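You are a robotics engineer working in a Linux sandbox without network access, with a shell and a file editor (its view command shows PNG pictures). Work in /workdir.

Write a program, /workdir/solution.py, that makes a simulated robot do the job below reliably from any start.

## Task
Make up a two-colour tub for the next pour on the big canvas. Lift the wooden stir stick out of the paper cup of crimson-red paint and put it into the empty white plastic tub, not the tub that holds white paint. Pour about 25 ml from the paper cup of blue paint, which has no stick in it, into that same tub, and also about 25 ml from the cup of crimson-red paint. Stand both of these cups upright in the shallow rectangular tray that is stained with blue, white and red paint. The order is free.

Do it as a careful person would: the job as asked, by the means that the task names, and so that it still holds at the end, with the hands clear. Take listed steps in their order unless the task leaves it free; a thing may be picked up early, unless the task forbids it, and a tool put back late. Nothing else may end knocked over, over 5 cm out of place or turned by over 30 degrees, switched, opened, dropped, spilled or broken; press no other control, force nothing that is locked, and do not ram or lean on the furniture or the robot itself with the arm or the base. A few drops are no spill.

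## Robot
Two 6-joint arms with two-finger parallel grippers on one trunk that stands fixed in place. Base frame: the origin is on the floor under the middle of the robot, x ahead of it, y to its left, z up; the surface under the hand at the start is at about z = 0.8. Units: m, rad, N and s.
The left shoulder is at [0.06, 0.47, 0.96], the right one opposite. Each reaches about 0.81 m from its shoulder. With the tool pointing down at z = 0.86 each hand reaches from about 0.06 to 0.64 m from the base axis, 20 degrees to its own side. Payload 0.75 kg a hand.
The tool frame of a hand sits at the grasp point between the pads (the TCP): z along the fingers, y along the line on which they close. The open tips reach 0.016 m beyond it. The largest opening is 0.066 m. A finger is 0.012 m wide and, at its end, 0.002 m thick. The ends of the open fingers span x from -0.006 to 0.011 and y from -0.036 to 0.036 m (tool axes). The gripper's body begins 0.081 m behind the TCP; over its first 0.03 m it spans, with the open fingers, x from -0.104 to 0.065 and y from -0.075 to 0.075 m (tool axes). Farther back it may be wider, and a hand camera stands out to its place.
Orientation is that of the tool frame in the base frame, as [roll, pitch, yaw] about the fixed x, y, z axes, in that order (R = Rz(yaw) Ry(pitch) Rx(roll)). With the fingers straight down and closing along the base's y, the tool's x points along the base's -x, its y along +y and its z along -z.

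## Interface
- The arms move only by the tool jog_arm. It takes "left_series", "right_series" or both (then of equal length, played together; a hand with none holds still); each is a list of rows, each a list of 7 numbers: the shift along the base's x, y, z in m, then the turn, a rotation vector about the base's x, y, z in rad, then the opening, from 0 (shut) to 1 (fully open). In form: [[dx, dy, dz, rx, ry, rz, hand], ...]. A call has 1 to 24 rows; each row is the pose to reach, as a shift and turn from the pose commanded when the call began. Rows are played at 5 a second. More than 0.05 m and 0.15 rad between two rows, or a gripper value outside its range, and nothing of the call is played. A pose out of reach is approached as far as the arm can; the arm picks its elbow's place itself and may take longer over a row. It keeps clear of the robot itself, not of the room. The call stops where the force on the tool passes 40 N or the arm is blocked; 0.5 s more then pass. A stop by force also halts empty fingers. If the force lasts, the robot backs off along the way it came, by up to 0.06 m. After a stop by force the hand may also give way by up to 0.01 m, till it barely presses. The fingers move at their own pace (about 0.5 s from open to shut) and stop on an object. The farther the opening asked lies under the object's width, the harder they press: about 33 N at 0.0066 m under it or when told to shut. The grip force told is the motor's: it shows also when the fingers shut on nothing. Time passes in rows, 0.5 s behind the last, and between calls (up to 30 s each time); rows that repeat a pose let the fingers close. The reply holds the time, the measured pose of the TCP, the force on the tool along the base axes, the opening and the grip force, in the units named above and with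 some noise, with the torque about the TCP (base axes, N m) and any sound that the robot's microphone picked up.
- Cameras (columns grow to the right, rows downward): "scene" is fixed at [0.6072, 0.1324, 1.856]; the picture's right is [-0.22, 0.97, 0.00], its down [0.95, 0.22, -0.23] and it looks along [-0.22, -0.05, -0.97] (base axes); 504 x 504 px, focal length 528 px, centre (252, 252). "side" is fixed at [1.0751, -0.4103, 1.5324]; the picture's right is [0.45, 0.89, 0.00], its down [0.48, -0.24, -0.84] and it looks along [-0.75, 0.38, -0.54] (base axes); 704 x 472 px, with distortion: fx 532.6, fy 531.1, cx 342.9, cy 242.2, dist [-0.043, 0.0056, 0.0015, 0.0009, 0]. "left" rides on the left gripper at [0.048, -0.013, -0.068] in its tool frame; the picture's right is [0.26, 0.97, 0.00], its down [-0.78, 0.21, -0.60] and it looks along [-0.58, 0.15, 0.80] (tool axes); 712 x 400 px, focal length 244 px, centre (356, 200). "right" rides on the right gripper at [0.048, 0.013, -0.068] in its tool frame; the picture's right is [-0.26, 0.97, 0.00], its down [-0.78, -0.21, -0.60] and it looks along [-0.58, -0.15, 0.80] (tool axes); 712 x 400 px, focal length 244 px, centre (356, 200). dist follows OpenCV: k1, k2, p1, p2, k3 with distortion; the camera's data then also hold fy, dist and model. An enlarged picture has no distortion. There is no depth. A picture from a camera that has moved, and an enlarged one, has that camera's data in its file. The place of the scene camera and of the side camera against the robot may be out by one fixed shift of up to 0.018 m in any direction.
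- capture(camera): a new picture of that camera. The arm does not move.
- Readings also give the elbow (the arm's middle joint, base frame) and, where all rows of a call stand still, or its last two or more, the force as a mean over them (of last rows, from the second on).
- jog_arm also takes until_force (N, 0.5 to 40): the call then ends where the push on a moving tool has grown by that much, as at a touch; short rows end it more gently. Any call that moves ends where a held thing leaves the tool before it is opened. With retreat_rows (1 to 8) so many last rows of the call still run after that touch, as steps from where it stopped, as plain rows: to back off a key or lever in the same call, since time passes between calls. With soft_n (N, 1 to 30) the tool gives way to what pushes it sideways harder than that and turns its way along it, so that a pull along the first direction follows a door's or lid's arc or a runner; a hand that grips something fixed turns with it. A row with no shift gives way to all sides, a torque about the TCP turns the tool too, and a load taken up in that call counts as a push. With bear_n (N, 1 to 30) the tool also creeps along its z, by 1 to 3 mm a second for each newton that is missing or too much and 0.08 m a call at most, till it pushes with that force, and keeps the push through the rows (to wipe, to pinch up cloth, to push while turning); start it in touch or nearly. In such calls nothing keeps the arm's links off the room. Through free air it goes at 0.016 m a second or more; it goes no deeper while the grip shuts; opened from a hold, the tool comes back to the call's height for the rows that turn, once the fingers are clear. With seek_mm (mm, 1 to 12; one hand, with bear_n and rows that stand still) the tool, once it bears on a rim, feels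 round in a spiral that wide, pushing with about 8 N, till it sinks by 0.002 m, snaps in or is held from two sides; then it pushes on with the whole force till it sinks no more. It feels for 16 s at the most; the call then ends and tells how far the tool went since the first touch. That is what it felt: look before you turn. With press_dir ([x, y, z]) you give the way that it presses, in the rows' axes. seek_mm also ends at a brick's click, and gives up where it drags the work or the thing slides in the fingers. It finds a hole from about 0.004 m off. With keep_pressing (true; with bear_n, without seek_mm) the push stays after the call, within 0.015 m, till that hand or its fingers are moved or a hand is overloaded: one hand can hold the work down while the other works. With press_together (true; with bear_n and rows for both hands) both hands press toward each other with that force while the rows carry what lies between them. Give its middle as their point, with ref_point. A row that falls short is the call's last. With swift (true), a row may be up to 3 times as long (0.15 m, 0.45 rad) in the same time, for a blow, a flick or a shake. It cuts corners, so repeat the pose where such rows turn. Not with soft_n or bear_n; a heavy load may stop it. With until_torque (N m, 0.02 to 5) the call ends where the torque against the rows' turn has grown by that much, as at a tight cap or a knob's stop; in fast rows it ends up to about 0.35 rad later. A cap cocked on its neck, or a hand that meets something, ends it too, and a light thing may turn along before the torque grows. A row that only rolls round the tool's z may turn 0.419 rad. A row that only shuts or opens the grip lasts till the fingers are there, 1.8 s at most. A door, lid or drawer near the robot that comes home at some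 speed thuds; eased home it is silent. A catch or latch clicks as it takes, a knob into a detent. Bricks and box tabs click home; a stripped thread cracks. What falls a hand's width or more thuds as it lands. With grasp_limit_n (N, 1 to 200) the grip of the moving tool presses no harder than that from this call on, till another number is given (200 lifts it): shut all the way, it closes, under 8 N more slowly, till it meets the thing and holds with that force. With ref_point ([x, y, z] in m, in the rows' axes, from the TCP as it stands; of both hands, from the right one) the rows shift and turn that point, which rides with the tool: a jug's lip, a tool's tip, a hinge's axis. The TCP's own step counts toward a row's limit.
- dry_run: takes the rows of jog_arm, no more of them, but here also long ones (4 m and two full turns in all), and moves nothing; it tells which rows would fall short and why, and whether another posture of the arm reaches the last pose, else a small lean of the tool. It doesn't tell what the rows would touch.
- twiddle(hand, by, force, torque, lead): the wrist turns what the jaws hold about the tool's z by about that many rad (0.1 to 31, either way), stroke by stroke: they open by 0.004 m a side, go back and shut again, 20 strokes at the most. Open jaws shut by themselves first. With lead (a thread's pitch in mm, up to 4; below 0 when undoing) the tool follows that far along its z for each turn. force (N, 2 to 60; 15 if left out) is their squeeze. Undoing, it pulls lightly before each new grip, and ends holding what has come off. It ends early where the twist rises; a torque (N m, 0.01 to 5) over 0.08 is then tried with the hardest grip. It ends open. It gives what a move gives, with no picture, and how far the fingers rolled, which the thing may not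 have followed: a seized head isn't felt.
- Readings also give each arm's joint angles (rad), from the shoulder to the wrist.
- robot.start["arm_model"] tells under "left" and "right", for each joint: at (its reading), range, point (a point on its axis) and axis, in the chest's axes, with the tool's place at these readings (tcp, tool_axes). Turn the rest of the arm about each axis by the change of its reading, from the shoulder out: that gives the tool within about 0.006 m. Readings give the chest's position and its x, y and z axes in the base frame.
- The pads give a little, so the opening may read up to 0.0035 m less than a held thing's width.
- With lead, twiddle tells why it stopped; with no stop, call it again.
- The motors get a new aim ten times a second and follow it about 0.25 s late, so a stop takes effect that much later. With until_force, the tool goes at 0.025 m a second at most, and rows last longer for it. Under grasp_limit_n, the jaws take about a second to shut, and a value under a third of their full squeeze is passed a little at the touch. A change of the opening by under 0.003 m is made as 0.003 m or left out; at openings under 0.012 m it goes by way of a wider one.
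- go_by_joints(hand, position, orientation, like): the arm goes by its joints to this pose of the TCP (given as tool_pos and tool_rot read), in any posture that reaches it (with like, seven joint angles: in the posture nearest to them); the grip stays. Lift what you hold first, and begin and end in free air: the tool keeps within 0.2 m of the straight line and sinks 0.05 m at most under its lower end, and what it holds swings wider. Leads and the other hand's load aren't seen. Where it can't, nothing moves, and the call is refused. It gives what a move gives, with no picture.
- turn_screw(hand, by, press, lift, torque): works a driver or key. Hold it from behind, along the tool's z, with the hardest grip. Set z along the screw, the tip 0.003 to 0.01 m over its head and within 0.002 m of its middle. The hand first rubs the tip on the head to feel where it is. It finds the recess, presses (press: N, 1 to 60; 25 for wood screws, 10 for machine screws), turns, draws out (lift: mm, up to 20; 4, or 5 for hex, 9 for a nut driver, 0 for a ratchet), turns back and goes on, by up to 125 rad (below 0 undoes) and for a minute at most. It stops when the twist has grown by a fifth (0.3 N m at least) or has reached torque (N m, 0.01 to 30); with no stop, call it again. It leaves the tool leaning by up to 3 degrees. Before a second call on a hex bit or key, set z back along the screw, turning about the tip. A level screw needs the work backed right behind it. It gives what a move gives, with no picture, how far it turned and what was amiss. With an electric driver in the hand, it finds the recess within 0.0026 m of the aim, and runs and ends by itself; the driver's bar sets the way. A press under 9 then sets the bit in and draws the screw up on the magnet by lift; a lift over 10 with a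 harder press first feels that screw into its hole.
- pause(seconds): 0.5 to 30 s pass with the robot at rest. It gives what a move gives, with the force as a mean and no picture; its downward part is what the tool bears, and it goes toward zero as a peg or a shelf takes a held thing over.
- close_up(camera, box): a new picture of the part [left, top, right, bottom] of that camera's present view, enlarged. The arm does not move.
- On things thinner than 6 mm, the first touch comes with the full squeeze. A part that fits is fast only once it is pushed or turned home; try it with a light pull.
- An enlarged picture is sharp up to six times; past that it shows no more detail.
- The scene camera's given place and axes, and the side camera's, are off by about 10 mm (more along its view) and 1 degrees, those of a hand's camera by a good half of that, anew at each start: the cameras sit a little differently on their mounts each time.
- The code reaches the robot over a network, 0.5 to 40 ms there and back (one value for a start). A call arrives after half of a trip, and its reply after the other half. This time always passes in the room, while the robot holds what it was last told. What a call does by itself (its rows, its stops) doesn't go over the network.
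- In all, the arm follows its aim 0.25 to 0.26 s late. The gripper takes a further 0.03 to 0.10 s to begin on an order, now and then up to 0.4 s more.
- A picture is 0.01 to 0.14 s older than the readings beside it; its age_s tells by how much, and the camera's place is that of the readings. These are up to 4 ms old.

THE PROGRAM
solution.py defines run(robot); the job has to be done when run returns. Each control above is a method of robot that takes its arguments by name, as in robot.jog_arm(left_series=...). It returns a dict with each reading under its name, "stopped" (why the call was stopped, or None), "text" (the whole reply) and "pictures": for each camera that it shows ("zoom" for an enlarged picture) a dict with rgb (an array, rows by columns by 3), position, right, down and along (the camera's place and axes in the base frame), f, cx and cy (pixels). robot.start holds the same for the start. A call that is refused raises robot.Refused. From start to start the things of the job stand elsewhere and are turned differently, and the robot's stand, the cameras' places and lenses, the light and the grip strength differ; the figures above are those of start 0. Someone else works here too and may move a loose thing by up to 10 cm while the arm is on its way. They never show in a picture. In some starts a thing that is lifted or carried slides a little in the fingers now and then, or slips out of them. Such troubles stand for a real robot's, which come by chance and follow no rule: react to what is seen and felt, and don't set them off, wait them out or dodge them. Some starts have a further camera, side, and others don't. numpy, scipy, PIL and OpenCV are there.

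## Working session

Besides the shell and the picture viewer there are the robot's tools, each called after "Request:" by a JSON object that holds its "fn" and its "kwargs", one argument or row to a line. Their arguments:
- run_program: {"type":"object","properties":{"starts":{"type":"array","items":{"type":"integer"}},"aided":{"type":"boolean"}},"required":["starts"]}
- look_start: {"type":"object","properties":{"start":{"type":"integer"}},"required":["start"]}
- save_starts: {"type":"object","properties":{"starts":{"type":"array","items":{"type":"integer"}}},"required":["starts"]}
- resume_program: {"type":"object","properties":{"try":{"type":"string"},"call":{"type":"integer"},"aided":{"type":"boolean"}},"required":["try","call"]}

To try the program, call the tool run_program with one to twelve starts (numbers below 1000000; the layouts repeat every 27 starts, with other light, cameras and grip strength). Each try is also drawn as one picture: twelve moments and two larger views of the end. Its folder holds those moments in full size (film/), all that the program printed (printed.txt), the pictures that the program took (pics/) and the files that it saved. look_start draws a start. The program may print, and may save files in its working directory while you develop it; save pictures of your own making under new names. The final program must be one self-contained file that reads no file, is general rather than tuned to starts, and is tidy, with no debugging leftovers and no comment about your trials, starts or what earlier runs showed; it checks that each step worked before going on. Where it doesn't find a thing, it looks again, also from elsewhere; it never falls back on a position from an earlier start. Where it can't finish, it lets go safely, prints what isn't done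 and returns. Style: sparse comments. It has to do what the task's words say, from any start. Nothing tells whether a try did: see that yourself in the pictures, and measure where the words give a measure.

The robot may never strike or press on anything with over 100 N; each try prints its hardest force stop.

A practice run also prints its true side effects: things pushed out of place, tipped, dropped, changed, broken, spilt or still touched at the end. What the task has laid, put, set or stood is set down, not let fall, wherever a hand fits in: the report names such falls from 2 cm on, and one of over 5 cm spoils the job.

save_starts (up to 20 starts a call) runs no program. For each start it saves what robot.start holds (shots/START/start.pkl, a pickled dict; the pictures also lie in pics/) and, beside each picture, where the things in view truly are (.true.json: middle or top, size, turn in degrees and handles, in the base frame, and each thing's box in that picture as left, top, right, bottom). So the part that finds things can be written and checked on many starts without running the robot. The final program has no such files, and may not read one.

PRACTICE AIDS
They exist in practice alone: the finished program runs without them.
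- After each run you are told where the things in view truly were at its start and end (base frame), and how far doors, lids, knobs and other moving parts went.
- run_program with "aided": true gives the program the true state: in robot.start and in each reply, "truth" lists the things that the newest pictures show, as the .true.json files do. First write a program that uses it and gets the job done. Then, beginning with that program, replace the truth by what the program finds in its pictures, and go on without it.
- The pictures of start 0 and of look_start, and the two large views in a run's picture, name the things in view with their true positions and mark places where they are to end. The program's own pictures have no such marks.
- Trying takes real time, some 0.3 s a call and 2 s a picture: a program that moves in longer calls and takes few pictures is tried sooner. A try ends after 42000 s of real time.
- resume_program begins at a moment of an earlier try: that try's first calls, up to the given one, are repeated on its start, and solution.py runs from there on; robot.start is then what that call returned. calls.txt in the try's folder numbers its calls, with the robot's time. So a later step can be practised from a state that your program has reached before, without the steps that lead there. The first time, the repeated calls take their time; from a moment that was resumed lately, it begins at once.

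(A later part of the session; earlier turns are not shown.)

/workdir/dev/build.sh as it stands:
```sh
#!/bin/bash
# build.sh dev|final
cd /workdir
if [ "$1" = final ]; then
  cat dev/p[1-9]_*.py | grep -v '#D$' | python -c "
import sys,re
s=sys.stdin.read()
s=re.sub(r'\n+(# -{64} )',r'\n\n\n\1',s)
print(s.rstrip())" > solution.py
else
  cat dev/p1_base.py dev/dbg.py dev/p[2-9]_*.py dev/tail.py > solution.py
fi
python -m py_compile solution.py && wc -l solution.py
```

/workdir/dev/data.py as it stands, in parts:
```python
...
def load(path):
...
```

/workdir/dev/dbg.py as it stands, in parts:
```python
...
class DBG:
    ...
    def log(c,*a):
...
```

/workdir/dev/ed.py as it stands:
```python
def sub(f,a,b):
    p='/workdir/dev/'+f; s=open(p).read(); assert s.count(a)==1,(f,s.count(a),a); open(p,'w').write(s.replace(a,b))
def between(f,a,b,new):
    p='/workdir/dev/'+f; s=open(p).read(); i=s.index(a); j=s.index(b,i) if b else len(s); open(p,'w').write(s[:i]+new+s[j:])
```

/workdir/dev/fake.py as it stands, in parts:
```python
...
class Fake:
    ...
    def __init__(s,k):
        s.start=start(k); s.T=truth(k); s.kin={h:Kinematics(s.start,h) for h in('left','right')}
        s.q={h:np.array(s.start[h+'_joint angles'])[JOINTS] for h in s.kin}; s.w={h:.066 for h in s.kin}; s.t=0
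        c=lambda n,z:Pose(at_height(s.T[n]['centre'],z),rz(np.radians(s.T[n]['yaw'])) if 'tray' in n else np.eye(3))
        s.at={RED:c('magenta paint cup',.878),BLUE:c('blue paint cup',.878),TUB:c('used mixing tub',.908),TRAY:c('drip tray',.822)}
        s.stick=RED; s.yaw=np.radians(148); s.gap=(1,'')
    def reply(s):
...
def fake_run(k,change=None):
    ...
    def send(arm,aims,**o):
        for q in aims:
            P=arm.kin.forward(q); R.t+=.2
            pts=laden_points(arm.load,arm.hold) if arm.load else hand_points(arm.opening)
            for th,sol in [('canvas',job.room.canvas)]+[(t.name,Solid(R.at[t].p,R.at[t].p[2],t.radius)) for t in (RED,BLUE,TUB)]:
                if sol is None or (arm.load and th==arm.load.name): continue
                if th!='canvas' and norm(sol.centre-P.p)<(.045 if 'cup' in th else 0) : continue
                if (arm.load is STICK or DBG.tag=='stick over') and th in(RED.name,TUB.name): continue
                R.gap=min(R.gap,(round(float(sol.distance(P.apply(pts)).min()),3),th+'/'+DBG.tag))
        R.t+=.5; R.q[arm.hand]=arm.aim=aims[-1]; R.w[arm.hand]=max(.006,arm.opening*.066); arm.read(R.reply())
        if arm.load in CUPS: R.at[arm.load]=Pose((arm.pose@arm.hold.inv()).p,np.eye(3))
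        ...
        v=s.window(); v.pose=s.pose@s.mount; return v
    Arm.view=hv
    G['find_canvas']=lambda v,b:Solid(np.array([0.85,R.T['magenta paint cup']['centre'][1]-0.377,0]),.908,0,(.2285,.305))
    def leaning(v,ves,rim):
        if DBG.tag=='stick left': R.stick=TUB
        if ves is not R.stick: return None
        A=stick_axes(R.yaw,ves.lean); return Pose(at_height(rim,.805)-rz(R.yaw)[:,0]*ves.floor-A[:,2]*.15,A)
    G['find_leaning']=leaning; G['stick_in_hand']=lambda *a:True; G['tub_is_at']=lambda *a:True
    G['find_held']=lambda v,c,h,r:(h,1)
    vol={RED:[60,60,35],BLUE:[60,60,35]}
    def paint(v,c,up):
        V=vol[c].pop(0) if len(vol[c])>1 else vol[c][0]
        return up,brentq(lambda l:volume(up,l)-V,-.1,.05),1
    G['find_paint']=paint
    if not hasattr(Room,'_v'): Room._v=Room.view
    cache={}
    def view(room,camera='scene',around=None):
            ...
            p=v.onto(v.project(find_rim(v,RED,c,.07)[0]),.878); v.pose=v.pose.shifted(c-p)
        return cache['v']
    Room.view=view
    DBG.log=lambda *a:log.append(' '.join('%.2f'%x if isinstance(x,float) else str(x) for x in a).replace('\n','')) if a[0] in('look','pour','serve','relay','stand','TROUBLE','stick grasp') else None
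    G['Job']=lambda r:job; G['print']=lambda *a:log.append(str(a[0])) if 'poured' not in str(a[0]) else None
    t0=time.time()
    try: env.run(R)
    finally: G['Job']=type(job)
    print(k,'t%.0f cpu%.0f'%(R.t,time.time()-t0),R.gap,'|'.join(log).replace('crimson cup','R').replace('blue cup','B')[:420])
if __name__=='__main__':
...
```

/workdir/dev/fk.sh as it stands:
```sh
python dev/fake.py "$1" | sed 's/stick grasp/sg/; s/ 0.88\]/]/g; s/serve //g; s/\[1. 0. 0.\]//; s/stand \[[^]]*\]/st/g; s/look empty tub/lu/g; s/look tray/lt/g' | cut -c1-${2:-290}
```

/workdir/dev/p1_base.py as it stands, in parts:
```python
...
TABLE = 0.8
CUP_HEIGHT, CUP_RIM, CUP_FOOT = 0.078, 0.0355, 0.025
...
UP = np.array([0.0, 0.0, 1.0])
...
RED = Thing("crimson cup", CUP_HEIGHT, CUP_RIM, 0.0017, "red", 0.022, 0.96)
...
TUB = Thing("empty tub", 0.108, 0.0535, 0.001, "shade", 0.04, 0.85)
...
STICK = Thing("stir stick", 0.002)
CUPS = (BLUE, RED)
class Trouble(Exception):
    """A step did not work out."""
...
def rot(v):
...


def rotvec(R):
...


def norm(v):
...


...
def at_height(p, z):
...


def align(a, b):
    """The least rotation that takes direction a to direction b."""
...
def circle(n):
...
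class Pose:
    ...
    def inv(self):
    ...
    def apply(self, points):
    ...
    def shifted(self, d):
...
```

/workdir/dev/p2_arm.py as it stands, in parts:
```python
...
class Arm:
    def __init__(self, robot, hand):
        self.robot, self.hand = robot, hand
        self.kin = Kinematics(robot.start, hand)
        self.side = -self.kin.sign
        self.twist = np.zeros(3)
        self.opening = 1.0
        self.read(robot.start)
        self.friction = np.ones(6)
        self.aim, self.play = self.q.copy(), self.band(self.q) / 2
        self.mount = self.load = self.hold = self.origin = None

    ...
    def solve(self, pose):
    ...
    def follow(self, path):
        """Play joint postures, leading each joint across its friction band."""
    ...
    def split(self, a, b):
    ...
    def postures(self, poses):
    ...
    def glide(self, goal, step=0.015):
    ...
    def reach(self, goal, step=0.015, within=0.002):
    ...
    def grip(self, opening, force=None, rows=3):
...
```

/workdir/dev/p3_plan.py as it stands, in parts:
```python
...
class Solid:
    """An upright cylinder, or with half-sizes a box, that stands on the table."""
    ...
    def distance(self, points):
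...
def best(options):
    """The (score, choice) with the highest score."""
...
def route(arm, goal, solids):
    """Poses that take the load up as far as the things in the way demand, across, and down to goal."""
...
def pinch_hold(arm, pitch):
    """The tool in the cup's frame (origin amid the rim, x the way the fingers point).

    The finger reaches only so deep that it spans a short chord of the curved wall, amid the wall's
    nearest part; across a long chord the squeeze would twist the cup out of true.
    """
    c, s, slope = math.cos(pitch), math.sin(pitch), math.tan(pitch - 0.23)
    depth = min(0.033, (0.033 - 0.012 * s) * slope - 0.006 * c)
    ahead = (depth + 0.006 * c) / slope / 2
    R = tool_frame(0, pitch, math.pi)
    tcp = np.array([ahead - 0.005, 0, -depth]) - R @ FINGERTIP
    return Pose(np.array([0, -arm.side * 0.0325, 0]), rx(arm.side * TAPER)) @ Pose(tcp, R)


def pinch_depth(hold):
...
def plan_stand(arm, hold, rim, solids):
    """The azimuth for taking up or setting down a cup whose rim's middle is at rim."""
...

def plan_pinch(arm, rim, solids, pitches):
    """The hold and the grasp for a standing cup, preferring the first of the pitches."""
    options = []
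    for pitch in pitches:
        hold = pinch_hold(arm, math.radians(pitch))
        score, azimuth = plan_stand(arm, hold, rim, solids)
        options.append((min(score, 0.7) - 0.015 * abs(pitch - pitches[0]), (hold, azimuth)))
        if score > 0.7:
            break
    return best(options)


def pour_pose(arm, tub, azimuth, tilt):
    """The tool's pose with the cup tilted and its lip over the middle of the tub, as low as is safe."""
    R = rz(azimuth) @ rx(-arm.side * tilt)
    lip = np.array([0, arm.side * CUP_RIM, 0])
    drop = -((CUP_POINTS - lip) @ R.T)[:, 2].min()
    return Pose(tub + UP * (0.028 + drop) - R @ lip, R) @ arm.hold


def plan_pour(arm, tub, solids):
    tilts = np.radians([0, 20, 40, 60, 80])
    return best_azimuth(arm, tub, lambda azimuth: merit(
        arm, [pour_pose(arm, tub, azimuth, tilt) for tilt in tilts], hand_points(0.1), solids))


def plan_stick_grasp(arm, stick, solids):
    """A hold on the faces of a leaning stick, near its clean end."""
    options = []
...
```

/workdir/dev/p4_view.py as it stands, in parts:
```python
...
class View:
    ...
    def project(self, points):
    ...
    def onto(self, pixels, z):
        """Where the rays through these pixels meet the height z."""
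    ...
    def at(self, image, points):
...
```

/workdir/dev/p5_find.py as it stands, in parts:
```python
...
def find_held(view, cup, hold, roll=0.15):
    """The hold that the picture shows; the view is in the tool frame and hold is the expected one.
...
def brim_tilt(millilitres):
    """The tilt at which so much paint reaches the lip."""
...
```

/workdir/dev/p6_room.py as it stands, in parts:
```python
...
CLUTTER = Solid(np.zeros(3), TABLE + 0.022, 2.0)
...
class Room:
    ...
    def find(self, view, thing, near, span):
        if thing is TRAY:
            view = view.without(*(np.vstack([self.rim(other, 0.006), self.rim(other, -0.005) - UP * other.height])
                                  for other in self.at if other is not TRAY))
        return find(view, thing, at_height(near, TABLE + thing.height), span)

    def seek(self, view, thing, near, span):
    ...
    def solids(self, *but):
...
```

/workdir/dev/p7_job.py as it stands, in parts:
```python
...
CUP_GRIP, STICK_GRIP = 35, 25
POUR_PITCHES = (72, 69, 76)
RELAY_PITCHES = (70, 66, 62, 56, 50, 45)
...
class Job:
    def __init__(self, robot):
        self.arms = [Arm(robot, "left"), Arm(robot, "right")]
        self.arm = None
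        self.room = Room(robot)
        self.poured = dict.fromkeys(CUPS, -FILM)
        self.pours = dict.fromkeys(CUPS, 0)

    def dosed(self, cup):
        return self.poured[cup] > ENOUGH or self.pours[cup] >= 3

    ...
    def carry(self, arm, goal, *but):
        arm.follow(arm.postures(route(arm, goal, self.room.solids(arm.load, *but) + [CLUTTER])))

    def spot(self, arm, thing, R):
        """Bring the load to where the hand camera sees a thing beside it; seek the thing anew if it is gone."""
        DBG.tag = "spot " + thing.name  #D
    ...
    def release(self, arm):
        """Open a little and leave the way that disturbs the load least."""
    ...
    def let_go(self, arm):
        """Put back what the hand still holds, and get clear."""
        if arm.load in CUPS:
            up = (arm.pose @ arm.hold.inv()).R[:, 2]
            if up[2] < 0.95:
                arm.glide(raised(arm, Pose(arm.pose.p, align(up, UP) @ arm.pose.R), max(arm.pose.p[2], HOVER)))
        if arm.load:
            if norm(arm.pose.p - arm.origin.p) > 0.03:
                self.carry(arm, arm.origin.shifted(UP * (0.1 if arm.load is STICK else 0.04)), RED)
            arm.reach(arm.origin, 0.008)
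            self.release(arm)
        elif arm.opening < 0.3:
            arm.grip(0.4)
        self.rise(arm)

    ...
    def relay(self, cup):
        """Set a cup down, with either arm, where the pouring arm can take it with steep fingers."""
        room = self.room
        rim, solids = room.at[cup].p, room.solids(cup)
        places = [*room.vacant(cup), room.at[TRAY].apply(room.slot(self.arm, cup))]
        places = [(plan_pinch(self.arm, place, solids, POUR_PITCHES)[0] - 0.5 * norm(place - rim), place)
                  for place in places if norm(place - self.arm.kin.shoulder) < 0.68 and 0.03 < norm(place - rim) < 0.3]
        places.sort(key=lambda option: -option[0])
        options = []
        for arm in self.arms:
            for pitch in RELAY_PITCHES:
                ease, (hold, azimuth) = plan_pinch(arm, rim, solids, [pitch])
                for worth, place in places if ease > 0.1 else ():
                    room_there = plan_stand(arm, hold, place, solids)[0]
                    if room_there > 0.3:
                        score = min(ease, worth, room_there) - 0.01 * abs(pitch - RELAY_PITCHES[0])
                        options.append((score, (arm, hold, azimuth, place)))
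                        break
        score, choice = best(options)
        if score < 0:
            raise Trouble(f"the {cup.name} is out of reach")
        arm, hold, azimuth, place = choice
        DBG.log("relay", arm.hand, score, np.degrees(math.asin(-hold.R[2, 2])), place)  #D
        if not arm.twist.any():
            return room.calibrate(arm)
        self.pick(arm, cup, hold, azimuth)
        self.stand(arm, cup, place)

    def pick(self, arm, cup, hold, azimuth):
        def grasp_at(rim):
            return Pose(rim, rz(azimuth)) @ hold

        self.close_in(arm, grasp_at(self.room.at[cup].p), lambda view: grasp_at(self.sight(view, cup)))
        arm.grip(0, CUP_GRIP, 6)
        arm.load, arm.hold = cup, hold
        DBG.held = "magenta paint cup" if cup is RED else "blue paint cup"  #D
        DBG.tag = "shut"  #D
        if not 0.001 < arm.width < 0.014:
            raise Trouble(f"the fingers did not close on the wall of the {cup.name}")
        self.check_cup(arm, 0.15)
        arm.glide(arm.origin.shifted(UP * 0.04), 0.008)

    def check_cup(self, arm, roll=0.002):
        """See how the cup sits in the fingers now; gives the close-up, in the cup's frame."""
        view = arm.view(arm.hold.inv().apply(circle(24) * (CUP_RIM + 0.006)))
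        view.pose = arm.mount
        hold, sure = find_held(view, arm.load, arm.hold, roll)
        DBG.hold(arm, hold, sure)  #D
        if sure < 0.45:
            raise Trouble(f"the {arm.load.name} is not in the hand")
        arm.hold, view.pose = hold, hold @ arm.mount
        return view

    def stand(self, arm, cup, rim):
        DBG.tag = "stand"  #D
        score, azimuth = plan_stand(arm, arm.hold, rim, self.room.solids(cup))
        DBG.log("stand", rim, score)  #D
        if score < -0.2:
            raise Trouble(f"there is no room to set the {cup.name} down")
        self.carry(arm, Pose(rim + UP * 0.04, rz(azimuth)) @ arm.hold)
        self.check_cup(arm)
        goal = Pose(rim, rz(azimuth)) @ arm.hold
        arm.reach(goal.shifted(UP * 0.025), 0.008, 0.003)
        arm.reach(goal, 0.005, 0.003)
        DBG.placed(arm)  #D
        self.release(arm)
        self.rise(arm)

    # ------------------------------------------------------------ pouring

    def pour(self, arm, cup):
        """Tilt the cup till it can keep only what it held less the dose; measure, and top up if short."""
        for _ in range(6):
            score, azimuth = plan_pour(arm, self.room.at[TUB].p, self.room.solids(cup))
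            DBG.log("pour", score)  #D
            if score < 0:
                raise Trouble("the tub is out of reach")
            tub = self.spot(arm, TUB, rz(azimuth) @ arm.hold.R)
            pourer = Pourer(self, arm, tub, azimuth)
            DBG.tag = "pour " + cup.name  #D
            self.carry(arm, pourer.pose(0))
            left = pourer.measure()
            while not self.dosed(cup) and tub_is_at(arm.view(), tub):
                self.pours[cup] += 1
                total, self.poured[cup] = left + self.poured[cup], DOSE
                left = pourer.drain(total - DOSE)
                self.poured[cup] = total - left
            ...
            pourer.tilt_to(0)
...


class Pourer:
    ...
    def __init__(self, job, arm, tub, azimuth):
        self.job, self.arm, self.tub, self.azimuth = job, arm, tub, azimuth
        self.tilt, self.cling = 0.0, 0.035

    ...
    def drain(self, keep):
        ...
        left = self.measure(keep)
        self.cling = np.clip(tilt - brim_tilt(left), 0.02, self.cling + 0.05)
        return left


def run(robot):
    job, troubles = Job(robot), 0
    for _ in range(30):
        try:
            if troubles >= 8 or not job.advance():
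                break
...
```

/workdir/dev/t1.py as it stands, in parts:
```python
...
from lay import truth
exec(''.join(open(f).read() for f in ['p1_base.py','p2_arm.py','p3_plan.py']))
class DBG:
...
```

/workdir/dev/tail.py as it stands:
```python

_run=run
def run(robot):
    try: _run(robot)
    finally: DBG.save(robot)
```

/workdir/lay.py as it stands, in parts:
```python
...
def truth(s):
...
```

```bash
cd /workdir && cat > dev/a.py <<'E'
from ed import *
sub('p3_plan.py','depth = min(0.033, (0.033','depth = min(0.031, (0.035')
between('p3_plan.py','def plan_pinch(','def pour_pose(','''def plan_pinch(arm, rim, solids, pitches):
    """The hold and the grasp for a standing cup, at the first of the pitches that the arm manages well."""
    options = []
    for pitch in pitches:
        hold = pinch_hold(arm, math.radians(pitch))
        score, azimuth = plan_stand(arm, hold, rim, solids)
        options.append((score, (hold, azimuth)))
        if score > 0.38:
            break
    return best(options)


def plan_return(arm):
    """The tool's pose for setting the load back; a cup that has slid comes as upright as the arm can bring it."""
    if arm.load is STICK:
        return arm.origin
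    foot = (arm.origin @ arm.first_hold.inv()).apply(-UP * CUP_HEIGHT)
    lean = rotvec(align((arm.origin @ arm.hold.inv()).R[:, 2], UP))
    for share in (1, 0.7, 0.4, 0):
        R = rot(share * lean) @ arm.origin.R
        base = arm.hold.inv().apply(circle(12) * CUP_FOOT - UP * CUP_HEIGHT) @ R.T
        pose = Pose(foot - at_height(base.mean(0), base[:, 2].min()), R)
        if all(arm.solve(pose.shifted(UP * lift)) is not None for lift in (0, 0.03)):
            break
    return pose


''')
sub('p2_arm.py','self.mount = self.load = self.hold = self.origin = None','self.mount = self.load = self.hold = self.first_hold = self.seen_width = self.origin = None')
sub('p7_job.py','POUR_PITCHES = (72, 69, 76)','POUR_PITCHES = (72, 69, 66, 63, 76)')
sub('p7_job.py','''        self.pours = dict.fromkeys(CUPS, 0)
''','''        self.pours = dict.fromkeys(CUPS, 0)
        self.regrips = dict.fromkeys(CUPS, 0)
''')
sub('p7_job.py','self.pours[cup] >= 3','self.pours[cup] >= 4')
sub('p7_job.py','''        arm.follow(arm.postures(route(arm, goal, self.room.solids(arm.load, *but) + [CLUTTER])))
''','''        arm.follow(arm.postures(route(arm, goal, self.room.solids(arm.load, *but) + [CLUTTER])))
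        if arm.load in CUPS and abs(arm.width - arm.seen_width) > 0.0004:
            self.check_cup(arm)
''')
between('p7_job.py','''        if arm.load:
            if norm(arm.pose.p - arm.origin.p)''','''            self.release(arm)''','''        if arm.load:
            if norm(arm.pose.p - arm.origin.p) > 0.05:
                self.carry(arm, plan_return(arm).shifted(UP * (0.1 if arm.load is STICK else 0.03)), RED)
            arm.reach(plan_return(arm), 0.008)
''')
between('p7_job.py','''        arm.grip(0, CUP_GRIP, 6)''','''    def stand(''','''        arm.grip(0, CUP_GRIP, 6)
        arm.load, arm.hold, arm.first_hold, arm.seen_width = cup, hold, hold, 0.0
        DBG.held = "magenta paint cup" if cup is RED else "blue paint cup"  #D
        DBG.tag = "shut"  #D
        self.check_cup(arm)
        self.trust_hold(arm, 0.005)
        arm.origin, arm.first_hold = arm.pose, arm.hold
        arm.glide(arm.origin.shifted(UP * 0.035), 0.008)
        DBG.tag = "lifted"  #D
        self.check_cup(arm)
        self.trust_hold(arm, 0.006)

    def check_cup(self, arm):
        """See how the cup sits in the fingers now; gives the close-up, in the cup's frame."""
        cup, moved = arm.load, abs(arm.width - arm.seen_width) > 0.0004
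        if not 0.001 < arm.width < 0.014:
            arm.load = cup if arm.width > 0.001 else None
            raise Trouble(f"the fingers are not on the wall of the {cup.name}")
        view = arm.view(arm.hold.inv().apply(circle(24) * (CUP_RIM + 0.006)))
        view.pose, arm.seen_width = arm.mount, arm.width
        hold, sure = find_held(view, cup, arm.hold, 0.15 if moved else 0.002)
        DBG.hold(arm, hold, sure)  #D
        if sure < 0.45:
            raise Trouble(f"cannot see how the {cup.name} sits in the hand")
        arm.hold, view.pose = hold, hold @ arm.mount
        return view

    def trust_hold(self, arm, slack):
        """A cup that has slid or twisted in the fingers is set down and gripped anew."""
        slack *= 1 + self.regrips[arm.load] ** 2 / 6
        slid = pinch_depth(arm.first_hold) - pinch_depth(arm.hold)
        twisted = norm(rotvec(arm.hold.R @ arm.first_hold.R.T))
        DBG.log("trust", pinch_depth(arm.hold) * 1000, slid * 1000, math.degrees(twisted))  #D
        if not -1.6 * slack < slid < slack or twisted > 50 * slack:
            self.regrips[arm.load] += 1
            raise Trouble(f"the {arm.load.name} does not sit well in the fingers")

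''')
sub('p7_job.py','''            self.carry(arm, pourer.pose(0))
''','''            self.trust_hold(arm, 0.007)
            self.carry(arm, pourer.pose(0))
            self.trust_hold(arm, 0.007)
''')
sub('p7_job.py','self.tilt, self.cling = 0.0, 0.035','self.tilt, self.cling = 0.0, 0.005')
sub('p7_job.py','np.clip(tilt - brim_tilt(left), 0.02, self.cling + 0.05)','np.clip(tilt - brim_tilt(left), 0.0, self.cling + 0.05)')
between('p7_job.py','''        places = [(plan_pinch(self.arm''','''        score, choice = best(options)''','''        places = [(min(plan_pinch(self.arm, place, solids, POUR_PITCHES[:1])[0], 0.6) - 0.5 * norm(place - rim), place)
                  for place in places if norm(place - self.arm.kin.shoulder) < 0.68 and 0.03 < norm(place - rim) < 0.3]
        places.sort(key=lambda option: -option[0])
        options = []
        for arm in self.arms:
            for pitch in RELAY_PITCHES:
                ease, (hold, azimuth) = plan_pinch(arm, rim, solids, [pitch])
                for worth, place in places if ease > 0.1 else ():
                    room_there = plan_stand(arm, hold, place, solids)[0]
                    if room_there > 0.3:
                        score = min(ease, worth, room_there, 0.4) + 0.01 * (pitch - RELAY_PITCHES[-1])
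                        options.append((score, (arm, hold, azimuth, place)))
                        break
''')
sub('p6_room.py','''        return find(view, thing, at_height(near, TABLE + thing.height), span)
''','''        pose = find(view, thing, at_height(near, TABLE + thing.height), span)
        if pose and thing in CUPS and TUB in self.at:
            tub = self.at[TUB].p
            if norm(view.onto(view.project(pose.p), tub[2]) - tub) < TUB.radius - 0.02:
                return None
        return pose
''')
sub('p7_job.py','for _ in range(30):','for _ in range(40):')
sub('p7_job.py','troubles >= 8','troubles >= 14')
sub('fake.py',"G['find_held']=lambda v,c,h,r:(h,1)","G['find_held']=lambda v,c,h,r:(h,1)")
sub('fake.py',"""            for th,sol in [('canvas'""","""            for n,t in R.T.items():
                if n in('magenta stir stick','used mixing tub','blue paint cup','drip tray','magenta paint cup'): continue
                sol=Solid(np.array(t['centre']),t['foot_top_z'][1],0,(t['size'][0]/2,t['size'][1]/2),np.radians(t['yaw']))
                R.other=min(R.other,(round(float(sol.distance(P.apply(pts)).min()),3),n+'/'+DBG.tag))
            for th,sol in [('canvas'""")
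sub('fake.py',"s.gap=(1,'')","s.gap=s.other=(1,'')")
sub('fake.py',",R.gap,'|'",",R.gap[0],R.other,'|'")
E
python dev/a.py; python -c "
from lay import truth
for s in (0,12):
  for n,t in truth(s).items(): print(s,n,t['centre'],t['size'],t['yaw'],t['foot_top_z'])
"; time bash dev/fk.sh "range(27)" 260 | sed 's/sg 0... \[[^]]*\]|//; s/|lu 0.9.//g'
```

```text
0 magenta stir stick [0.675, 0.238, 0.867] [0.15, 0.015, 0.002] 148.0 [0.805, 0.928]
0 used mixing tub [0.38, 0.211, 0.854] [0.11, 0.107, 0.108] -11.0 [0.8, 0.908]
0 blue paint cup [0.462, -0.049, 0.839] [0.07, 0.069, 0.078] -48.0 [0.8, 0.878]
0 drip tray [0.52, 0.15, 0.811] [0.19, 0.125, 0.022] 90.0 [0.8, 0.822]
0 magenta paint cup [0.693, 0.227, 0.839] [0.07, 0.069, 0.078] 90.0 [0.8, 0.878]
0 white stir stick [0.427, -0.441, 0.861] [0.15, 0.015, 0.002] 109.0 [0.804, 0.919]
0 white paint tub [0.43, -0.45, 0.854] [0.11, 0.107, 0.108] 90.0 [0.8, 0.908]Traceback (most recent call last):
  File "<string>", line 4, in <module>
    for n,t in truth(s).items(): print(s,n,t['centre'],t['size'],t['yaw'],t['foot_top_z'])
                                                       ~^^^^^^^^
KeyError: 'size'
Traceback (most recent call last):
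  File "/workdir/dev/fake.py", line 75, in <module>
    for k in eval(sys.argv[1]): fake_run(k)
                                ~~~~~~~~^^^
  File "/workdir/dev/fake.py", line 71, in fake_run
    try: env.run(R)
         ~~~~~~~^^^
  File "/workdir/dev/p7_job.py", line 383, in run
    if troubles >= 14 or not job.advance():
                             ~~~~~~~~~~~^^
  File "/workdir/dev/p7_job.py", line 32, in advance
    arm.park()
    ~~~~~~~~^^
  File "/workdir/dev/p2_arm.py", line 166, in park
    self.swing(PARKED)
    ~~~~~~~~~~^^^^^^^^
  File "/workdir/dev/p2_arm.py", line 156, in swing
    self.follow([self.q + (q - self.q) * s for s in eased(far)])
    ~~~~~~~~~~~^^^^^^^^^^^^^^^^^^^^^^^^^^^^^^^^^^^^^^^^^^^^^^^^^
  File "/workdir/dev/p2_arm.py", line 124, in follow
    self.send(list(part))
    ~~~~~~~~~^^^^^^^^^^^^
  File "/workdir/dev/fake.py", line 31, in send
    sol=Solid(np.array(t['centre']),t['foot_top_z'][1],0,(t['size'][0]/2,t['size'][1]/2),np.radians(t['yaw']))
                                    ~^^^^^^^^^^^^^^
KeyError: 'foot_top_z'

real	0m0.444s
user	0m0.556s
sys	0m0.064s
```

```bash
cd /workdir && grep -c "trust_hold\|plan_return" dev/p7_job.py dev/p3_plan.py; python -c "
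from lay import truth
for n,t in truth(12).items():
  if 'size' not in t or n not in('magenta stir stick','used mixing tub','blue paint cup','drip tray','magenta paint cup'): print(n,{k:v for k,v in t.items() if k not in('name','box')})
" | cut -c1-220
cat > dev/a.py <<'E'
from ed import *
sub('fake.py',"if n in('magenta stir stick',","if 'size' not in t or 'foot_top_z' not in t or n in('magenta stir stick',")
E
python dev/a.py; time bash dev/fk.sh "range(27)" 300 | sed 's/sg 0... \[[^]]*\]|//; s/|lu 0.9.//g' | cut -c1-230
```

```text
dev/p7_job.py:7
dev/p3_plan.py:1
white stir stick {'centre': [0.427, -0.441, 0.861], 'size': [0.15, 0.015, 0.002], 'yaw': 109.0, 'tilt': 49, 'foot_top_z': [0.804, 0.919]}
white paint tub {'centre': [0.43, -0.45, 0.854], 'size': [0.11, 0.107, 0.108], 'yaw': 90.0, 'tilt': 0, 'foot_top_z': [0.8, 0.908]}
airbrush {'centre': [0.522, 0.342, 0.808], 'size': [0.182, 0.093, 0.028], 'yaw': 179.0, 'tilt': 5, 'foot_top_z': [0.787, 0.83]}
0 t280 cpu4 0.006 (0.055, 'airbrush/spot empty tub') lu 0.98|B 0.47|pour 0.88|lt 0.77|st 0.56|R 0.38|pour 1.00|lt 0.60|st 0.86|Done.
1 t312 cpu6 0.006 (0.013, 'blue stir stick/shut') lu 0.98|B 0.27|relay right 0.65 68.64 [ 0.35 -0.07 ]|B 0.27|relay right 0.65 68.64 [ 0.35 -0.07 ]|st 0.99|B 0.61|pour 0.67|lt 0.80|st 0.85|R 0.38|pour 1.00|lt 0.76|st 0.97|Done.
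2 t314 cpu6 0.006 (0.13, 'white stir stick/stand') lu 0.98|B -1.00|relay right 0.65 68.64 [ 0.35 -0.1  ]|B -1.00|relay right 0.65 68.64 [ 0.35 -0.1  ]|st 0.98|B 0.54|pour 0.73|lt 0.80|st 0.87|R 0.38|pour 0.99|lt 0.76|st 0.98|Done.
3 t283 cpu4 0.006 (0.017, 'upturned paper cup/near') lu 0.98|B 0.33|pour 0.90|lt 0.88|st 0.99|R 0.38|pour 1.00|lt 0.76|st 0.98|Done.
4 t312 cpu7 0.006 (0.017, 'upturned paper cup/near') lu 0.98|B -1.00|relay right 0.65 68.64 [ 0.44 -0.04 ]|B -1.00|relay right 0.65 68.64 [ 0.44 -0.04 ]|st 1.00|B 0.67|pour 0.76|lt 0.89|st 0.99|R 0.38|pour 1.00|lt 0.73|st 0.95|Don
5 t338 cpu7 0.005 (0.038, 'airbrush/shut') lu 0.98|B -1.00|relay right 0.45 49.39 [0.53 0.06]|B -1.00|relay right 0.45 49.39 [0.53 0.06]|st 0.49|B 0.63|pour 0.74|lt 0.87|st 0.63|R -1.00|relay left 0.51 55.25 [0.63 0.18]|st 1.00|R 
6 t314 cpu6 0.006 (0.099, 'blue stir stick/near') lu 0.98|B -1.00|relay right 0.59 68.64 [0.51 0.  ]|B -1.00|relay right 0.59 68.64 [0.51 0.  ]|st 0.53|B 0.42|pour 0.69|lt 0.82|st 0.96|R 0.38|pour 1.00|lt 0.76|st 0.98|Done.
7 t281 cpu4 0.006 (0.017, 'upturned paper cup/near') lu 0.98|B 0.54|pour 0.74|lt 0.82|st 0.97|R 0.38|pour 1.00|lt 0.67|st 0.96|Done.
8 t279 cpu4 0.006 (0.017, 'upturned paper cup/near') lu 0.98|B 0.48|pour 0.68|lt 0.80|st 0.87|R 0.37|pour 1.00|lt 0.71|st 0.97|Done.
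9 t282 cpu4 0.006 (0.017, 'upturned paper cup/near') lu 0.98|B 0.48|pour 0.99|lt 0.88|st 0.88|R 0.38|pour 1.00|lt 0.70|st 0.95|Done.
10 t279 cpu4 0.006 (0.057, 'airbrush/spot empty tub') lu 0.98|B 0.58|pour 0.73|lt 0.74|st 0.90|R 0.38|pour 1.00|lt 0.75|st 0.95|Done.
11 t280 cpu4 0.008 (0.056, 'airbrush/spot empty tub') lu 0.98|B 0.61|pour 0.83|lt 0.88|st 0.98|R 0.53|pour 1.00|lt 0.66|st 0.94|Done.
12 t284 cpu4 0.006 (0.055, 'airbrush/spot empty tub') lu 0.98|B 0.57|pour 0.79|lt 0.89|st 0.99|R 0.38|pour 1.00|lt 0.67|st 0.95|Done.
13 t281 cpu4 0.006 (0.066, 'airbrush/spot empty tub') lu 0.98|B 0.51|pour 1.00|lt 0.88|st 0.88|R 0.38|pour 1.00|lt 0.76|st 0.97|Done.
14 t279 cpu4 0.008 (0.049, 'airbrush/spot empty tub') lu 0.98|B 0.50|pour 1.00|lt 0.92|st 1.00|R 0.53|pour 1.00|lt 0.62|st 0.91|Done.
15 t279 cpu4 0.006 (0.061, 'airbrush/spot empty tub') lu 0.98|B 0.57|pour 0.71|lt 0.66|st 0.73|R 0.38|pour 1.00|lt 0.69|st 0.95|Done.
16 t275 cpu4 0.008 (0.052, 'airbrush/spot empty tub') lu 0.98|B 1.00|pour 0.79|lt 0.61|st 0.81|R 0.53|pour 1.00|lt 0.66|st 0.93|Done.
17 t311 cpu5 0.006 (0.017, 'upturned paper cup/near') lu 0.98|B -1.00|relay right 0.62 68.64 [0.51 0.  ]|B -1.00|relay right 0.62 68.64 [0.51 0.  ]|st 0.53|B 0.42|pour 0.69|lt 0.87|st 0.97|R 0.38|pour 1.00|lt 0.76|st 0.98|Done.
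18 t310 cpu5 0.006 (0.017, 'upturned paper cup/near') lu 0.98|B -1.00|relay right 0.65 68.64 [ 0.45 -0.03 ]|B -1.00|relay right 0.65 68.64 [ 0.45 -0.03 ]|st 1.00|B 0.68|pour 0.70|lt 0.87|st 0.97|R 0.37|pour 1.00|lt 0.76|st 0.97|Do
19 t318 cpu6 0.006 (0.013, 'blue stir stick/shut') lu 0.98|B -1.00|relay right 0.62 68.64 [ 0.35 -0.1  ]|B -1.00|relay right 0.62 68.64 [ 0.35 -0.1  ]|st 0.98|B 0.46|pour 0.71|lt 0.80|st 0.96|R 0.37|pour 1.00|lt 0.78|st 0.98|Done.
20 t310 cpu8 0.008 (0.049, 'airbrush/spot empty tub') lu 0.98|B -1.00|relay right 0.65 68.64 [0.5  0.  ]|B -1.00|relay right 0.65 68.64 [0.5  0.  ]|st 0.70|B 0.62|pour 0.86|lt 0.90|st 1.00|R 0.53|pour 1.00|lt 0.65|st 0.93|Done.
21 t313 cpu6 0.006 (0.013, 'blue stir stick/shut') lu 0.98|B -1.00|relay right 0.65 68.64 [ 0.35 -0.09 ]|B -1.00|relay right 0.65 68.64 [ 0.35 -0.09 ]|st 0.98|B 0.76|pour 0.67|lt 0.80|st 0.87|R 0.38|pour 1.00|lt 0.72|st 0.97|Done.
22 t279 cpu4 0.008 (0.012, 'upturned paper cup/near') lu 0.98|B 0.57|pour 0.68|lt 0.89|st 0.97|R 0.53|pour 0.92|lt 0.78|st 0.98|Done.
23 t308 cpu7 0.006 (0.023, 'blue stir stick/shut') lu 0.98|B -1.00|relay right 0.65 68.64 [ 0.44 -0.04 ]|B -1.00|relay right 0.65 68.64 [ 0.44 -0.04 ]|st 1.00|B 0.64|pour 0.69|lt 0.80|st 0.95|R 0.38|pour 1.00|lt 0.78|st 0.98|Done.
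24 t342 cpu8 0.008 (0.018, 'blue stir stick/shut') lu 0.98|B -1.00|relay right 0.62 68.64 [ 0.35 -0.1  ]|B -1.00|relay right 0.62 68.64 [ 0.35 -0.1  ]|st 0.98|B 0.45|pour 0.75|lt 0.77|st 0.60|R -1.00|relay left 0.51 55.25 [0.63 0.
25 t316 cpu6 0.006 (0.13, 'white stir stick/stand') lu 0.98|B -0.15|relay right 0.64 68.64 [ 0.35 -0.1  ]|B -0.15|relay right 0.64 68.64 [ 0.35 -0.1  ]|st 0.98|B 0.46|pour 0.74|lt 0.80|st 0.96|R 0.38|pour 1.00|lt 0.76|st 0.98|Done
26 t314 cpu5 0.005 (0.098, 'blue stir stick/stick over') lu 0.98|B -1.00|relay right 0.41 49.39 [0.52 0.06]|B -1.00|relay right 0.41 49.39 [0.52 0.06]|st 0.36|B 0.82|pour 0.72|lt 0.87|st 0.82|R 0.38|pour 1.00|lt 0.77|st 0.99|Done.
real	2m22.876s
user	2m21.294s
sys	0m1.305s
```

```bash
cd /workdir && bash dev/build.sh dev && cat > dev/sum.sh <<'E'
#!/bin/bash
# sum.sh 'runs/023_*'
for r in $@; do echo "== $r $(tr '\n' '|' < $r/printed.txt | sed 's/ cup//g; s/ ml poured//g' | cut -c1-400)"; grep -E " paint \[| drain \[| trust | hold (shut|lifted|spot|stand)|MOVED|relay|REPLY" $r/log.txt | python -c "
import sys,re
o=''
for l in sys.stdin:
    n=[float(x) for x in re.findall(r'-?\d+\.?\d*',l)]
    if 'MOVED' in l or 'REPLY' in l: o+=' <'+l.strip()[:130]+'>'
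    elif 'relay' in l: o+=' relay'
    elif ' hold shut' in l: o+='\n  %d w%.0f'%(n[0],n[1]*1000)
    elif ' hold ' in l:
        if max(map(abs,n[3:6]))>4 or max(map(abs,n[6:9]))>6: o+=' {%s dp%s dr%s}'%(l.split()[2],n[3:6],n[6:8])
    elif ' trust ' in l: o+=' d%.0f/%.0f°'%(n[1],n[3])
    elif ' paint [' in l: o+=' [t%.0f b%.1f V%.0f s%.2f]'%(n[2],n[4],n[5],n[6])
    else: o+=' D%.1f/true%d'%(n[2],n[-1])
print(o[1:])"; done
E
chmod +x dev/sum.sh
```

```text
1707 solution.py
```

Request:
{"fn": "run_program", "kwargs": {
  "starts": [6,8,10,12,1,2],
  "aided": true
}}

```text
start 6: the program ran to its end; ended at 437 s after 199 calls; force stops 0; side effects: none; picture: runs/023_start6/film.png
truly, at the start (base frame, m): magenta stir stick middle [0.675, 0.238, 0.867], turned 148.0 degrees; used mixing tub middle [0.345, 0.098, 0.854], turned -56.0 degrees; blue paint cup middle [0.547, -0.147, 0.839], turned 115.0 degrees; drip tray middle [0.52, 0.15, 0.811], turned 90.0 degrees; magenta paint cup middle [0.693, 0.227, 0.839], turned 90.0 degrees; blue stir stick middle [0.39, -0.15, 0.801], turned 90.0 degrees
truly, at the end (base frame, m): magenta stir stick middle [0.332, 0.102, 0.862], turned 121.0 degrees; used mixing tub middle [0.345, 0.098, 0.854], turned -56.0 degrees; blue paint cup middle [0.523, 0.092, 0.843], turned 118.0 degrees; drip tray middle [0.525, 0.148, 0.811], turned 90.0 degrees; magenta paint cup middle [0.509, 0.173, 0.843], turned 61.0 degrees; white paint tub middle [0.43, -0.45, 0.854], turned 90.0 degrees; white paint bottle cap middle [0.368, -0.87, 0.951], turned 130.0 degrees
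truly, parts that move: airbrush trigger slides from 0 (shut) to 3 (open) mm: -0 at the start, -0 to -0 on the way, -0 at the end
blue cup: 22.9 ml poured
crimson cup: 28.1 ml poured
Done.

start 8: the program ran to its end; ended at 525 s after 215 calls; force stops 0; side effects: none; picture: runs/023_start8/film.png
truly, at the start (base frame, m): magenta stir stick middle [0.675, 0.238, 0.867], turned 148.0 degrees; used mixing tub middle [0.349, 0.147, 0.854], turned 108.0 degrees; blue paint cup middle [0.454, -0.044, 0.839], turned -75.0 degrees; drip tray middle [0.52, 0.15, 0.811], turned 90.0 degrees; magenta paint cup middle [0.693, 0.227, 0.839], turned 90.0 degrees; white stir stick middle [0.427, -0.441, 0.861], turned 109.0 degrees; white paint tub middle [0.43, -0.45, 0.854], turned 90.0 degrees; airbrush trigger middle [0.512, 0.315, 0.811], slid to -0.0 (shut 0.0, open 0.003); airbrush middle [0.522, 0.342, 0.808], turned 179.0 degrees; upturned paper cup middle [0.654, 0.122, 0.839], turned -50.0 degrees
truly, at the end (base frame, m): magenta stir stick middle [0.351, 0.151, 0.861], turned 125.0 degrees; used mixing tub middle [0.353, 0.141, 0.854], turned 107.0 degrees; blue paint cup middle [0.548, 0.114, 0.843], turned -74.0 degrees; drip tray middle [0.521, 0.15, 0.811], turned 90.0 degrees; magenta paint cup middle [0.524, 0.2, 0.843], turned 56.0 degrees; white stir stick middle [0.427, -0.441, 0.861], turned 109.0 degrees; white paint tub middle [0.43, -0.45, 0.854], turned 90.0 degrees; white paint bottle cap middle [0.368, -0.87, 0.951], turned 130.0 degrees; white paint bottle middle [0.368, -0.87, 0.878], turned 130.0 degrees
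truly, parts that move: airbrush trigger slides from 0 (shut) to 3 (open) mm: -0 at the start, -0 to -0 on the way, -0 at the end
blue cup: 13.5 ml poured
the tub is out of reach
blue cup: 28.5 ml poured
crimson cup: 28.7 ml poured
Done.

start 10: the program ran to its end; ended at 390 s after 158 calls; force stops 0; side effects: none; picture: runs/023_start10/film.png
truly, at the start (base frame, m): magenta stir stick middle [0.675, 0.238, 0.867], turned 148.0 degrees; used mixing tub middle [0.344, 0.172, 0.854], turned -101.0 degrees; blue paint cup middle [0.425, -0.004, 0.839], turned -23.0 degrees; drip tray middle [0.506, 0.154, 0.811], turned 93.0 degrees; magenta paint cup middle [0.693, 0.227, 0.839], turned 90.0 degrees; white stir stick middle [0.427, -0.441, 0.861], turned 109.0 degrees; white paint tub middle [0.43, -0.45, 0.854], turned 90.0 degrees; airbrush trigger middle [0.512, 0.315, 0.811], slid to -0.0 (shut 0.0, open 0.003); airbrush middle [0.522, 0.342, 0.808], turned 179.0 degrees
truly, at the end (base frame, m): magenta stir stick middle [0.342, 0.18, 0.862], turned 156.0 degrees; used mixing tub middle [0.348, 0.17, 0.854], turned -101.0 degrees; blue paint cup middle [0.532, 0.118, 0.843], turned -16.0 degrees; drip tray middle [0.506, 0.154, 0.811], turned 93.0 degrees; magenta paint cup middle [0.508, 0.207, 0.843], turned 38.0 degrees; white stir stick middle [0.427, -0.441, 0.861], turned 109.0 degrees; white paint tub middle [0.43, -0.45, 0.854], turned 90.0 degrees; white paint bottle cap middle [0.368, -0.87, 0.951], turned 130.0 degrees; white paint bottle middle [0.368, -0.87, 0.878], turned 130.0 degrees
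truly, parts that move: airbrush trigger slides from 0 (shut) to 3 (open) mm: -0 at the start, -0 to -0 on the way, -0 at the end
blue cup: 23.6 ml poured
crimson cup: 18.4 ml poured
crimson cup: 23.9 ml poured
Done.

start 12: the program ran to its end; ended at 477 s after 188 calls; force stops 0; side effects: none; picture: runs/023_start12/film.png
truly, at the start (base frame, m): magenta stir stick middle [0.675, 0.238, 0.867], turned 148.0 degrees; used mixing tub middle [0.344, 0.21, 0.854], turned -84.0 degrees; blue paint cup middle [0.38, 0.034, 0.839], turned 21.0 degrees; drip tray middle [0.52, 0.15, 0.811], turned 90.0 degrees; magenta paint cup middle [0.693, 0.227, 0.839], turned 90.0 degrees; white stir stick middle [0.427, -0.441, 0.861], turned 109.0 degrees; white paint tub middle [0.43, -0.45, 0.854], turned 90.0 degrees; airbrush middle [0.522, 0.342, 0.808], turned 179.0 degrees
truly, at the end (base frame, m): magenta stir stick middle [0.334, 0.21, 0.862], turned 143.0 degrees; used mixing tub middle [0.345, 0.21, 0.854], turned -84.0 degrees; blue paint cup middle [0.536, 0.104, 0.843], turned 96.0 degrees; drip tray middle [0.52, 0.15, 0.811], turned 90.0 degrees; magenta paint cup middle [0.52, 0.186, 0.843], turned -52.0 degrees; white stir stick middle [0.427, -0.441, 0.861], turned 109.0 degrees; white paint tub middle [0.43, -0.45, 0.854], turned 90.0 degrees; white paint bottle cap middle [0.368, -0.87, 0.951], turned 130.0 degrees; white paint bottle middle [0.368, -0.87, 0.878], turned 130.0 degrees
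truly, parts that move: airbrush trigger slides from 0 (shut) to 3 (open) mm: -0 at the start, -0 to -0 on the way, -0 at the end
blue cup: 21.9 ml poured
blue cup: 27.3 ml poured
cannot see how the crimson cup sits in the hand
the left arm was stopped: stopped in row 1 (left hand): the held thing left the tool; the commanded pose is now the measured one
crimson cup: 22.0 ml poured
crimson cup: 23.6 ml poured
Done.

start 1: the program ran to its end; ended at 554 s after 254 calls; force stops 0; side effects: none; picture: runs/023_start1/film.png
truly, at the start (base frame, m): magenta stir stick middle [0.675, 0.238, 0.867], turned 148.0 degrees; used mixing tub middle [0.363, 0.124, 0.854], turned 66.0 degrees; blue paint cup middle [0.397, -0.014, 0.839], turned 158.0 degrees; drip tray middle [0.52, 0.15, 0.811], turned 90.0 degrees; magenta paint cup middle [0.693, 0.227, 0.839], turned 90.0 degrees; blue stir stick middle [0.39, -0.15, 0.801], turned 90.0 degrees; airbrush trigger middle [0.512, 0.315, 0.811], slid to -0.0 (shut 0.0, open 0.003); airbrush middle [0.522, 0.342, 0.808], turned 179.0 degrees
truly, at the end (base frame, m): magenta stir stick middle [0.352, 0.126, 0.862], turned 137.0 degrees; used mixing tub middle [0.363, 0.124, 0.854], turned 66.0 degrees; blue paint cup middle [0.397, -0.014, 0.839], turned 158.0 degrees; drip tray middle [0.52, 0.15, 0.811], turned 90.0 degrees; magenta paint cup middle [0.698, 0.224, 0.839], turned 89.0 degrees; white stir stick middle [0.427, -0.441, 0.861], turned 109.0 degrees; white paint tub middle [0.43, -0.45, 0.854], turned 90.0 degrees; white paint bottle cap middle [0.368, -0.87, 0.951], turned 130.0 degrees; white paint bottle middle [0.368, -0.87, 0.878], turned 130.0 degrees
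truly, parts that move: airbrush trigger slides from 0 (shut) to 3 (open) mm: -0 at the start, -0 to -0 on the way, -0 at the end
the hand camera does not show what the scene camera shows
the hand camera does not show what the scene camera shows
the hand camera does not show what the scene camera shows
the hand camera does not show what the scene camera shows
the hand camera does not show what the scene camera shows
the hand camera does not show what the scene camera shows
the hand camera does not show what the scene camera shows
the hand camera does not show what the scene camera shows
the hand camera does not show what the scene camera shows
the hand camera does not show what the scene camera shows
the hand camera does not show what the scene camera shows
the hand camera does not show what the scene camera shows
the hand camera does not show what the scene camera shows
the hand camera does not show what the scene camera shows
Not done: pouring from the blue cup; pouring from the crimson cup; standing the blue cup in the tray; standing the crimson cup in the tray

start 2: the program ran to its end; ended at 524 s after 222 calls; force stops 0; side effects: none; picture: runs/023_start2/film.png
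truly, at the start (base frame, m): magenta stir stick middle [0.675, 0.238, 0.867], turned 148.0 degrees; used mixing tub middle [0.377, 0.092, 0.854], turned 80.0 degrees; blue paint cup middle [0.484, -0.109, 0.839], turned -4.0 degrees; drip tray middle [0.52, 0.15, 0.811], turned 90.0 degrees; magenta paint cup middle [0.693, 0.227, 0.839], turned 90.0 degrees; white stir stick middle [0.427, -0.441, 0.861], turned 109.0 degrees; white paint tub middle [0.43, -0.45, 0.854], turned 90.0 degrees
truly, at the end (base frame, m): magenta stir stick middle [0.365, 0.106, 0.861], turned 140.0 degrees; used mixing tub middle [0.372, 0.099, 0.854], turned 79.0 degrees; blue paint cup middle [0.543, 0.108, 0.843], turned -19.0 degrees; drip tray middle [0.52, 0.15, 0.811], turned 90.0 degrees; magenta paint cup middle [0.52, 0.195, 0.843], turned 65.0 degrees; white stir stick middle [0.427, -0.441, 0.861], turned 109.0 degrees; white paint tub middle [0.43, -0.45, 0.854], turned 90.0 degrees; white paint bottle cap middle [0.368, -0.87, 0.951], turned 130.0 degrees
truly, parts that move: airbrush trigger slides from 0 (shut) to 3 (open) mm: -0 at the start, -0 to -0 on the way, -0 at the end
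the blue cup does not sit well in the fingers
blue cup: 22.9 ml poured
crimson cup: 12.7 ml poured
crimson cup: 23.2 ml poured
Done.
```

```bash
cd /workdir; dev/sum.sh runs/023_*
```

```text
== runs/023_start1 the hand camera does not show what the scene camera shows|the hand camera does not show what the scene camera shows|the hand camera does not show what the scene camera shows|the hand camera does not show what the scene camera shows|the hand camera does not show what the scene camera shows|the hand camera does not show what the scene camera shows|the hand camera does not show what the scene camera 
relay relay relay relay relay relay relay relay relay relay relay relay relay relay
== runs/023_start10 blue: 23.6|crimson: 18.4|crimson: 23.9|Done.|
  115 w5 d27/4° d28/3° d28/3° d28/3° [t21 b57.6 V55 s0.21] [t50 b58.1 V54 s0.37] D67.1/true68 [t58 b66.4 V29 s0.27]
  242 w6 d23/1° d22/0° d22/0° d22/0° [t22 b51.3 V77 s0.26] [t44 b52.0 V75 s0.47] D59.7/true59 [t51 b57.6 V55 s0.29] D62.1/true60 [t51 b59.3 V50 s0.28]
== runs/023_start12 blue: 21.9|blue: 27.3|cannot see how the crimson sits in the hand|the left arm was stopped: stopped in row 1 (left hand): the held thing left the tool; the commanded pose is now the measured one|crimson: 22.0|crimson: 23.6|Done.|
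  113 w5 d33/2° d34/1° d34/1° d33/4° [t22 b56.0 V61 s0.21] [t48 b57.3 V56 s0.31] D66.2/true66 [t57 b64.8 V33 s0.26] D67.4/true68 [t56 b66.8 V28 s0.25]
  293 w5 d26/5° {lifted dp[-2.6, 1.6, -18.5] dr[-0.1, 15.8]} <297.6 REPLY ['stopped in row 1 (left hand): the held thing left the tool; the commanded pose is now the measured one']>
  324 w6 d25/3° d24/5° d24/5° d24/5° [t22 b52.9 V72 s0.28] [t45 b54.6 V66 s0.27] D63.2/true60 [t55 b61.6 V42 s0.27] D64.0/true61 [t55 b62.2 V41 s0.29]
== runs/023_start2 the blue does not sit well in the fingers|blue: 22.9|crimson: 12.7|crimson: 23.2|Done.|
<91.6 MOVED used mixing tub [0.383, 0.083, 0.854] 80.0 -> [0.375, 0.094, 0.858] 79.0 6 stick over> relay relay
  149 w5 d29/3° d30/1° <167.0 REPLY ["right hand out of reach, approached as far as the arm can: row 1 (row 1: the arm can't take that pose from this post>
  199 w5 d30/1° {lifted dp[-2.3, -1.3, 18.4] dr[-5.3, -3.1]} d11/6°
  247 w5 d29/1° d29/0° d29/3° d29/3° [t21 b51.3 V77 s0.62] [t44 b52.9 V72 s0.51] D60.9/true61 [t52 b60.0 V47 s0.42]
  375 w6 d27/3° d27/0° d27/0° d27/0° [t22 b46.8 V92 s0.69] [t39 b47.8 V89 s0.70] D55.7/true55 [t47 b52.1 V75 s0.69] D58.8/true57 [t47 b55.0 V64 s0.60] {stand dp[-1.6, -1.2, 5.1] dr[2.3, -3.5]}
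== runs/023_start6 blue: 22.9|crimson: 28.1|Done.|
relay relay
  144 w5 d32/5° d31/0°
  190 w4 d32/6° d33/1° d32/2° d32/2° [t22 b59.6 V49 s0.24] [t52 b62.1 V41 s0.28] D72.8/true69 [t64 b71.4 V16 s0.20]
  326 w6 d27/6° d27/0° d27/0° d27/7° [t22 b46.4 V94 s0.67] [t39 b48.1 V88 s0.58] D56.2/true53 [t50 b56.6 V59 s0.44]
== runs/023_start8 blue: 13.5|the tub is out of reach|blue: 28.5|crimson: 28.7|Done.|
  129 w5 d29/2° d28/0° d30/3° d30/3° [t22 b52.7 V73 s0.56] [t45 b52.6 V73 s0.47] D60.6/true62 [t51 b56.8 V58 s0.47] d28/7° d29/10° [t22 b56.9 V58 s0.56] [t50 b57.0 V57 s0.53]
  297 w5 d28/3° d28/0° d28/0° d28/0° [t22 b60.1 V47 s0.29] [t53 b59.5 V49 s0.38] D63.5/true66 [t55 b64.5 V34 s0.34]
  419 w5 d21/4° d20/1° d20/1° d20/1° [t22 b43.4 V102 s0.54] [t36 b44.2 V100 s0.51] D52.5/true55 [t43 b53.4 V70 s0.38]
```

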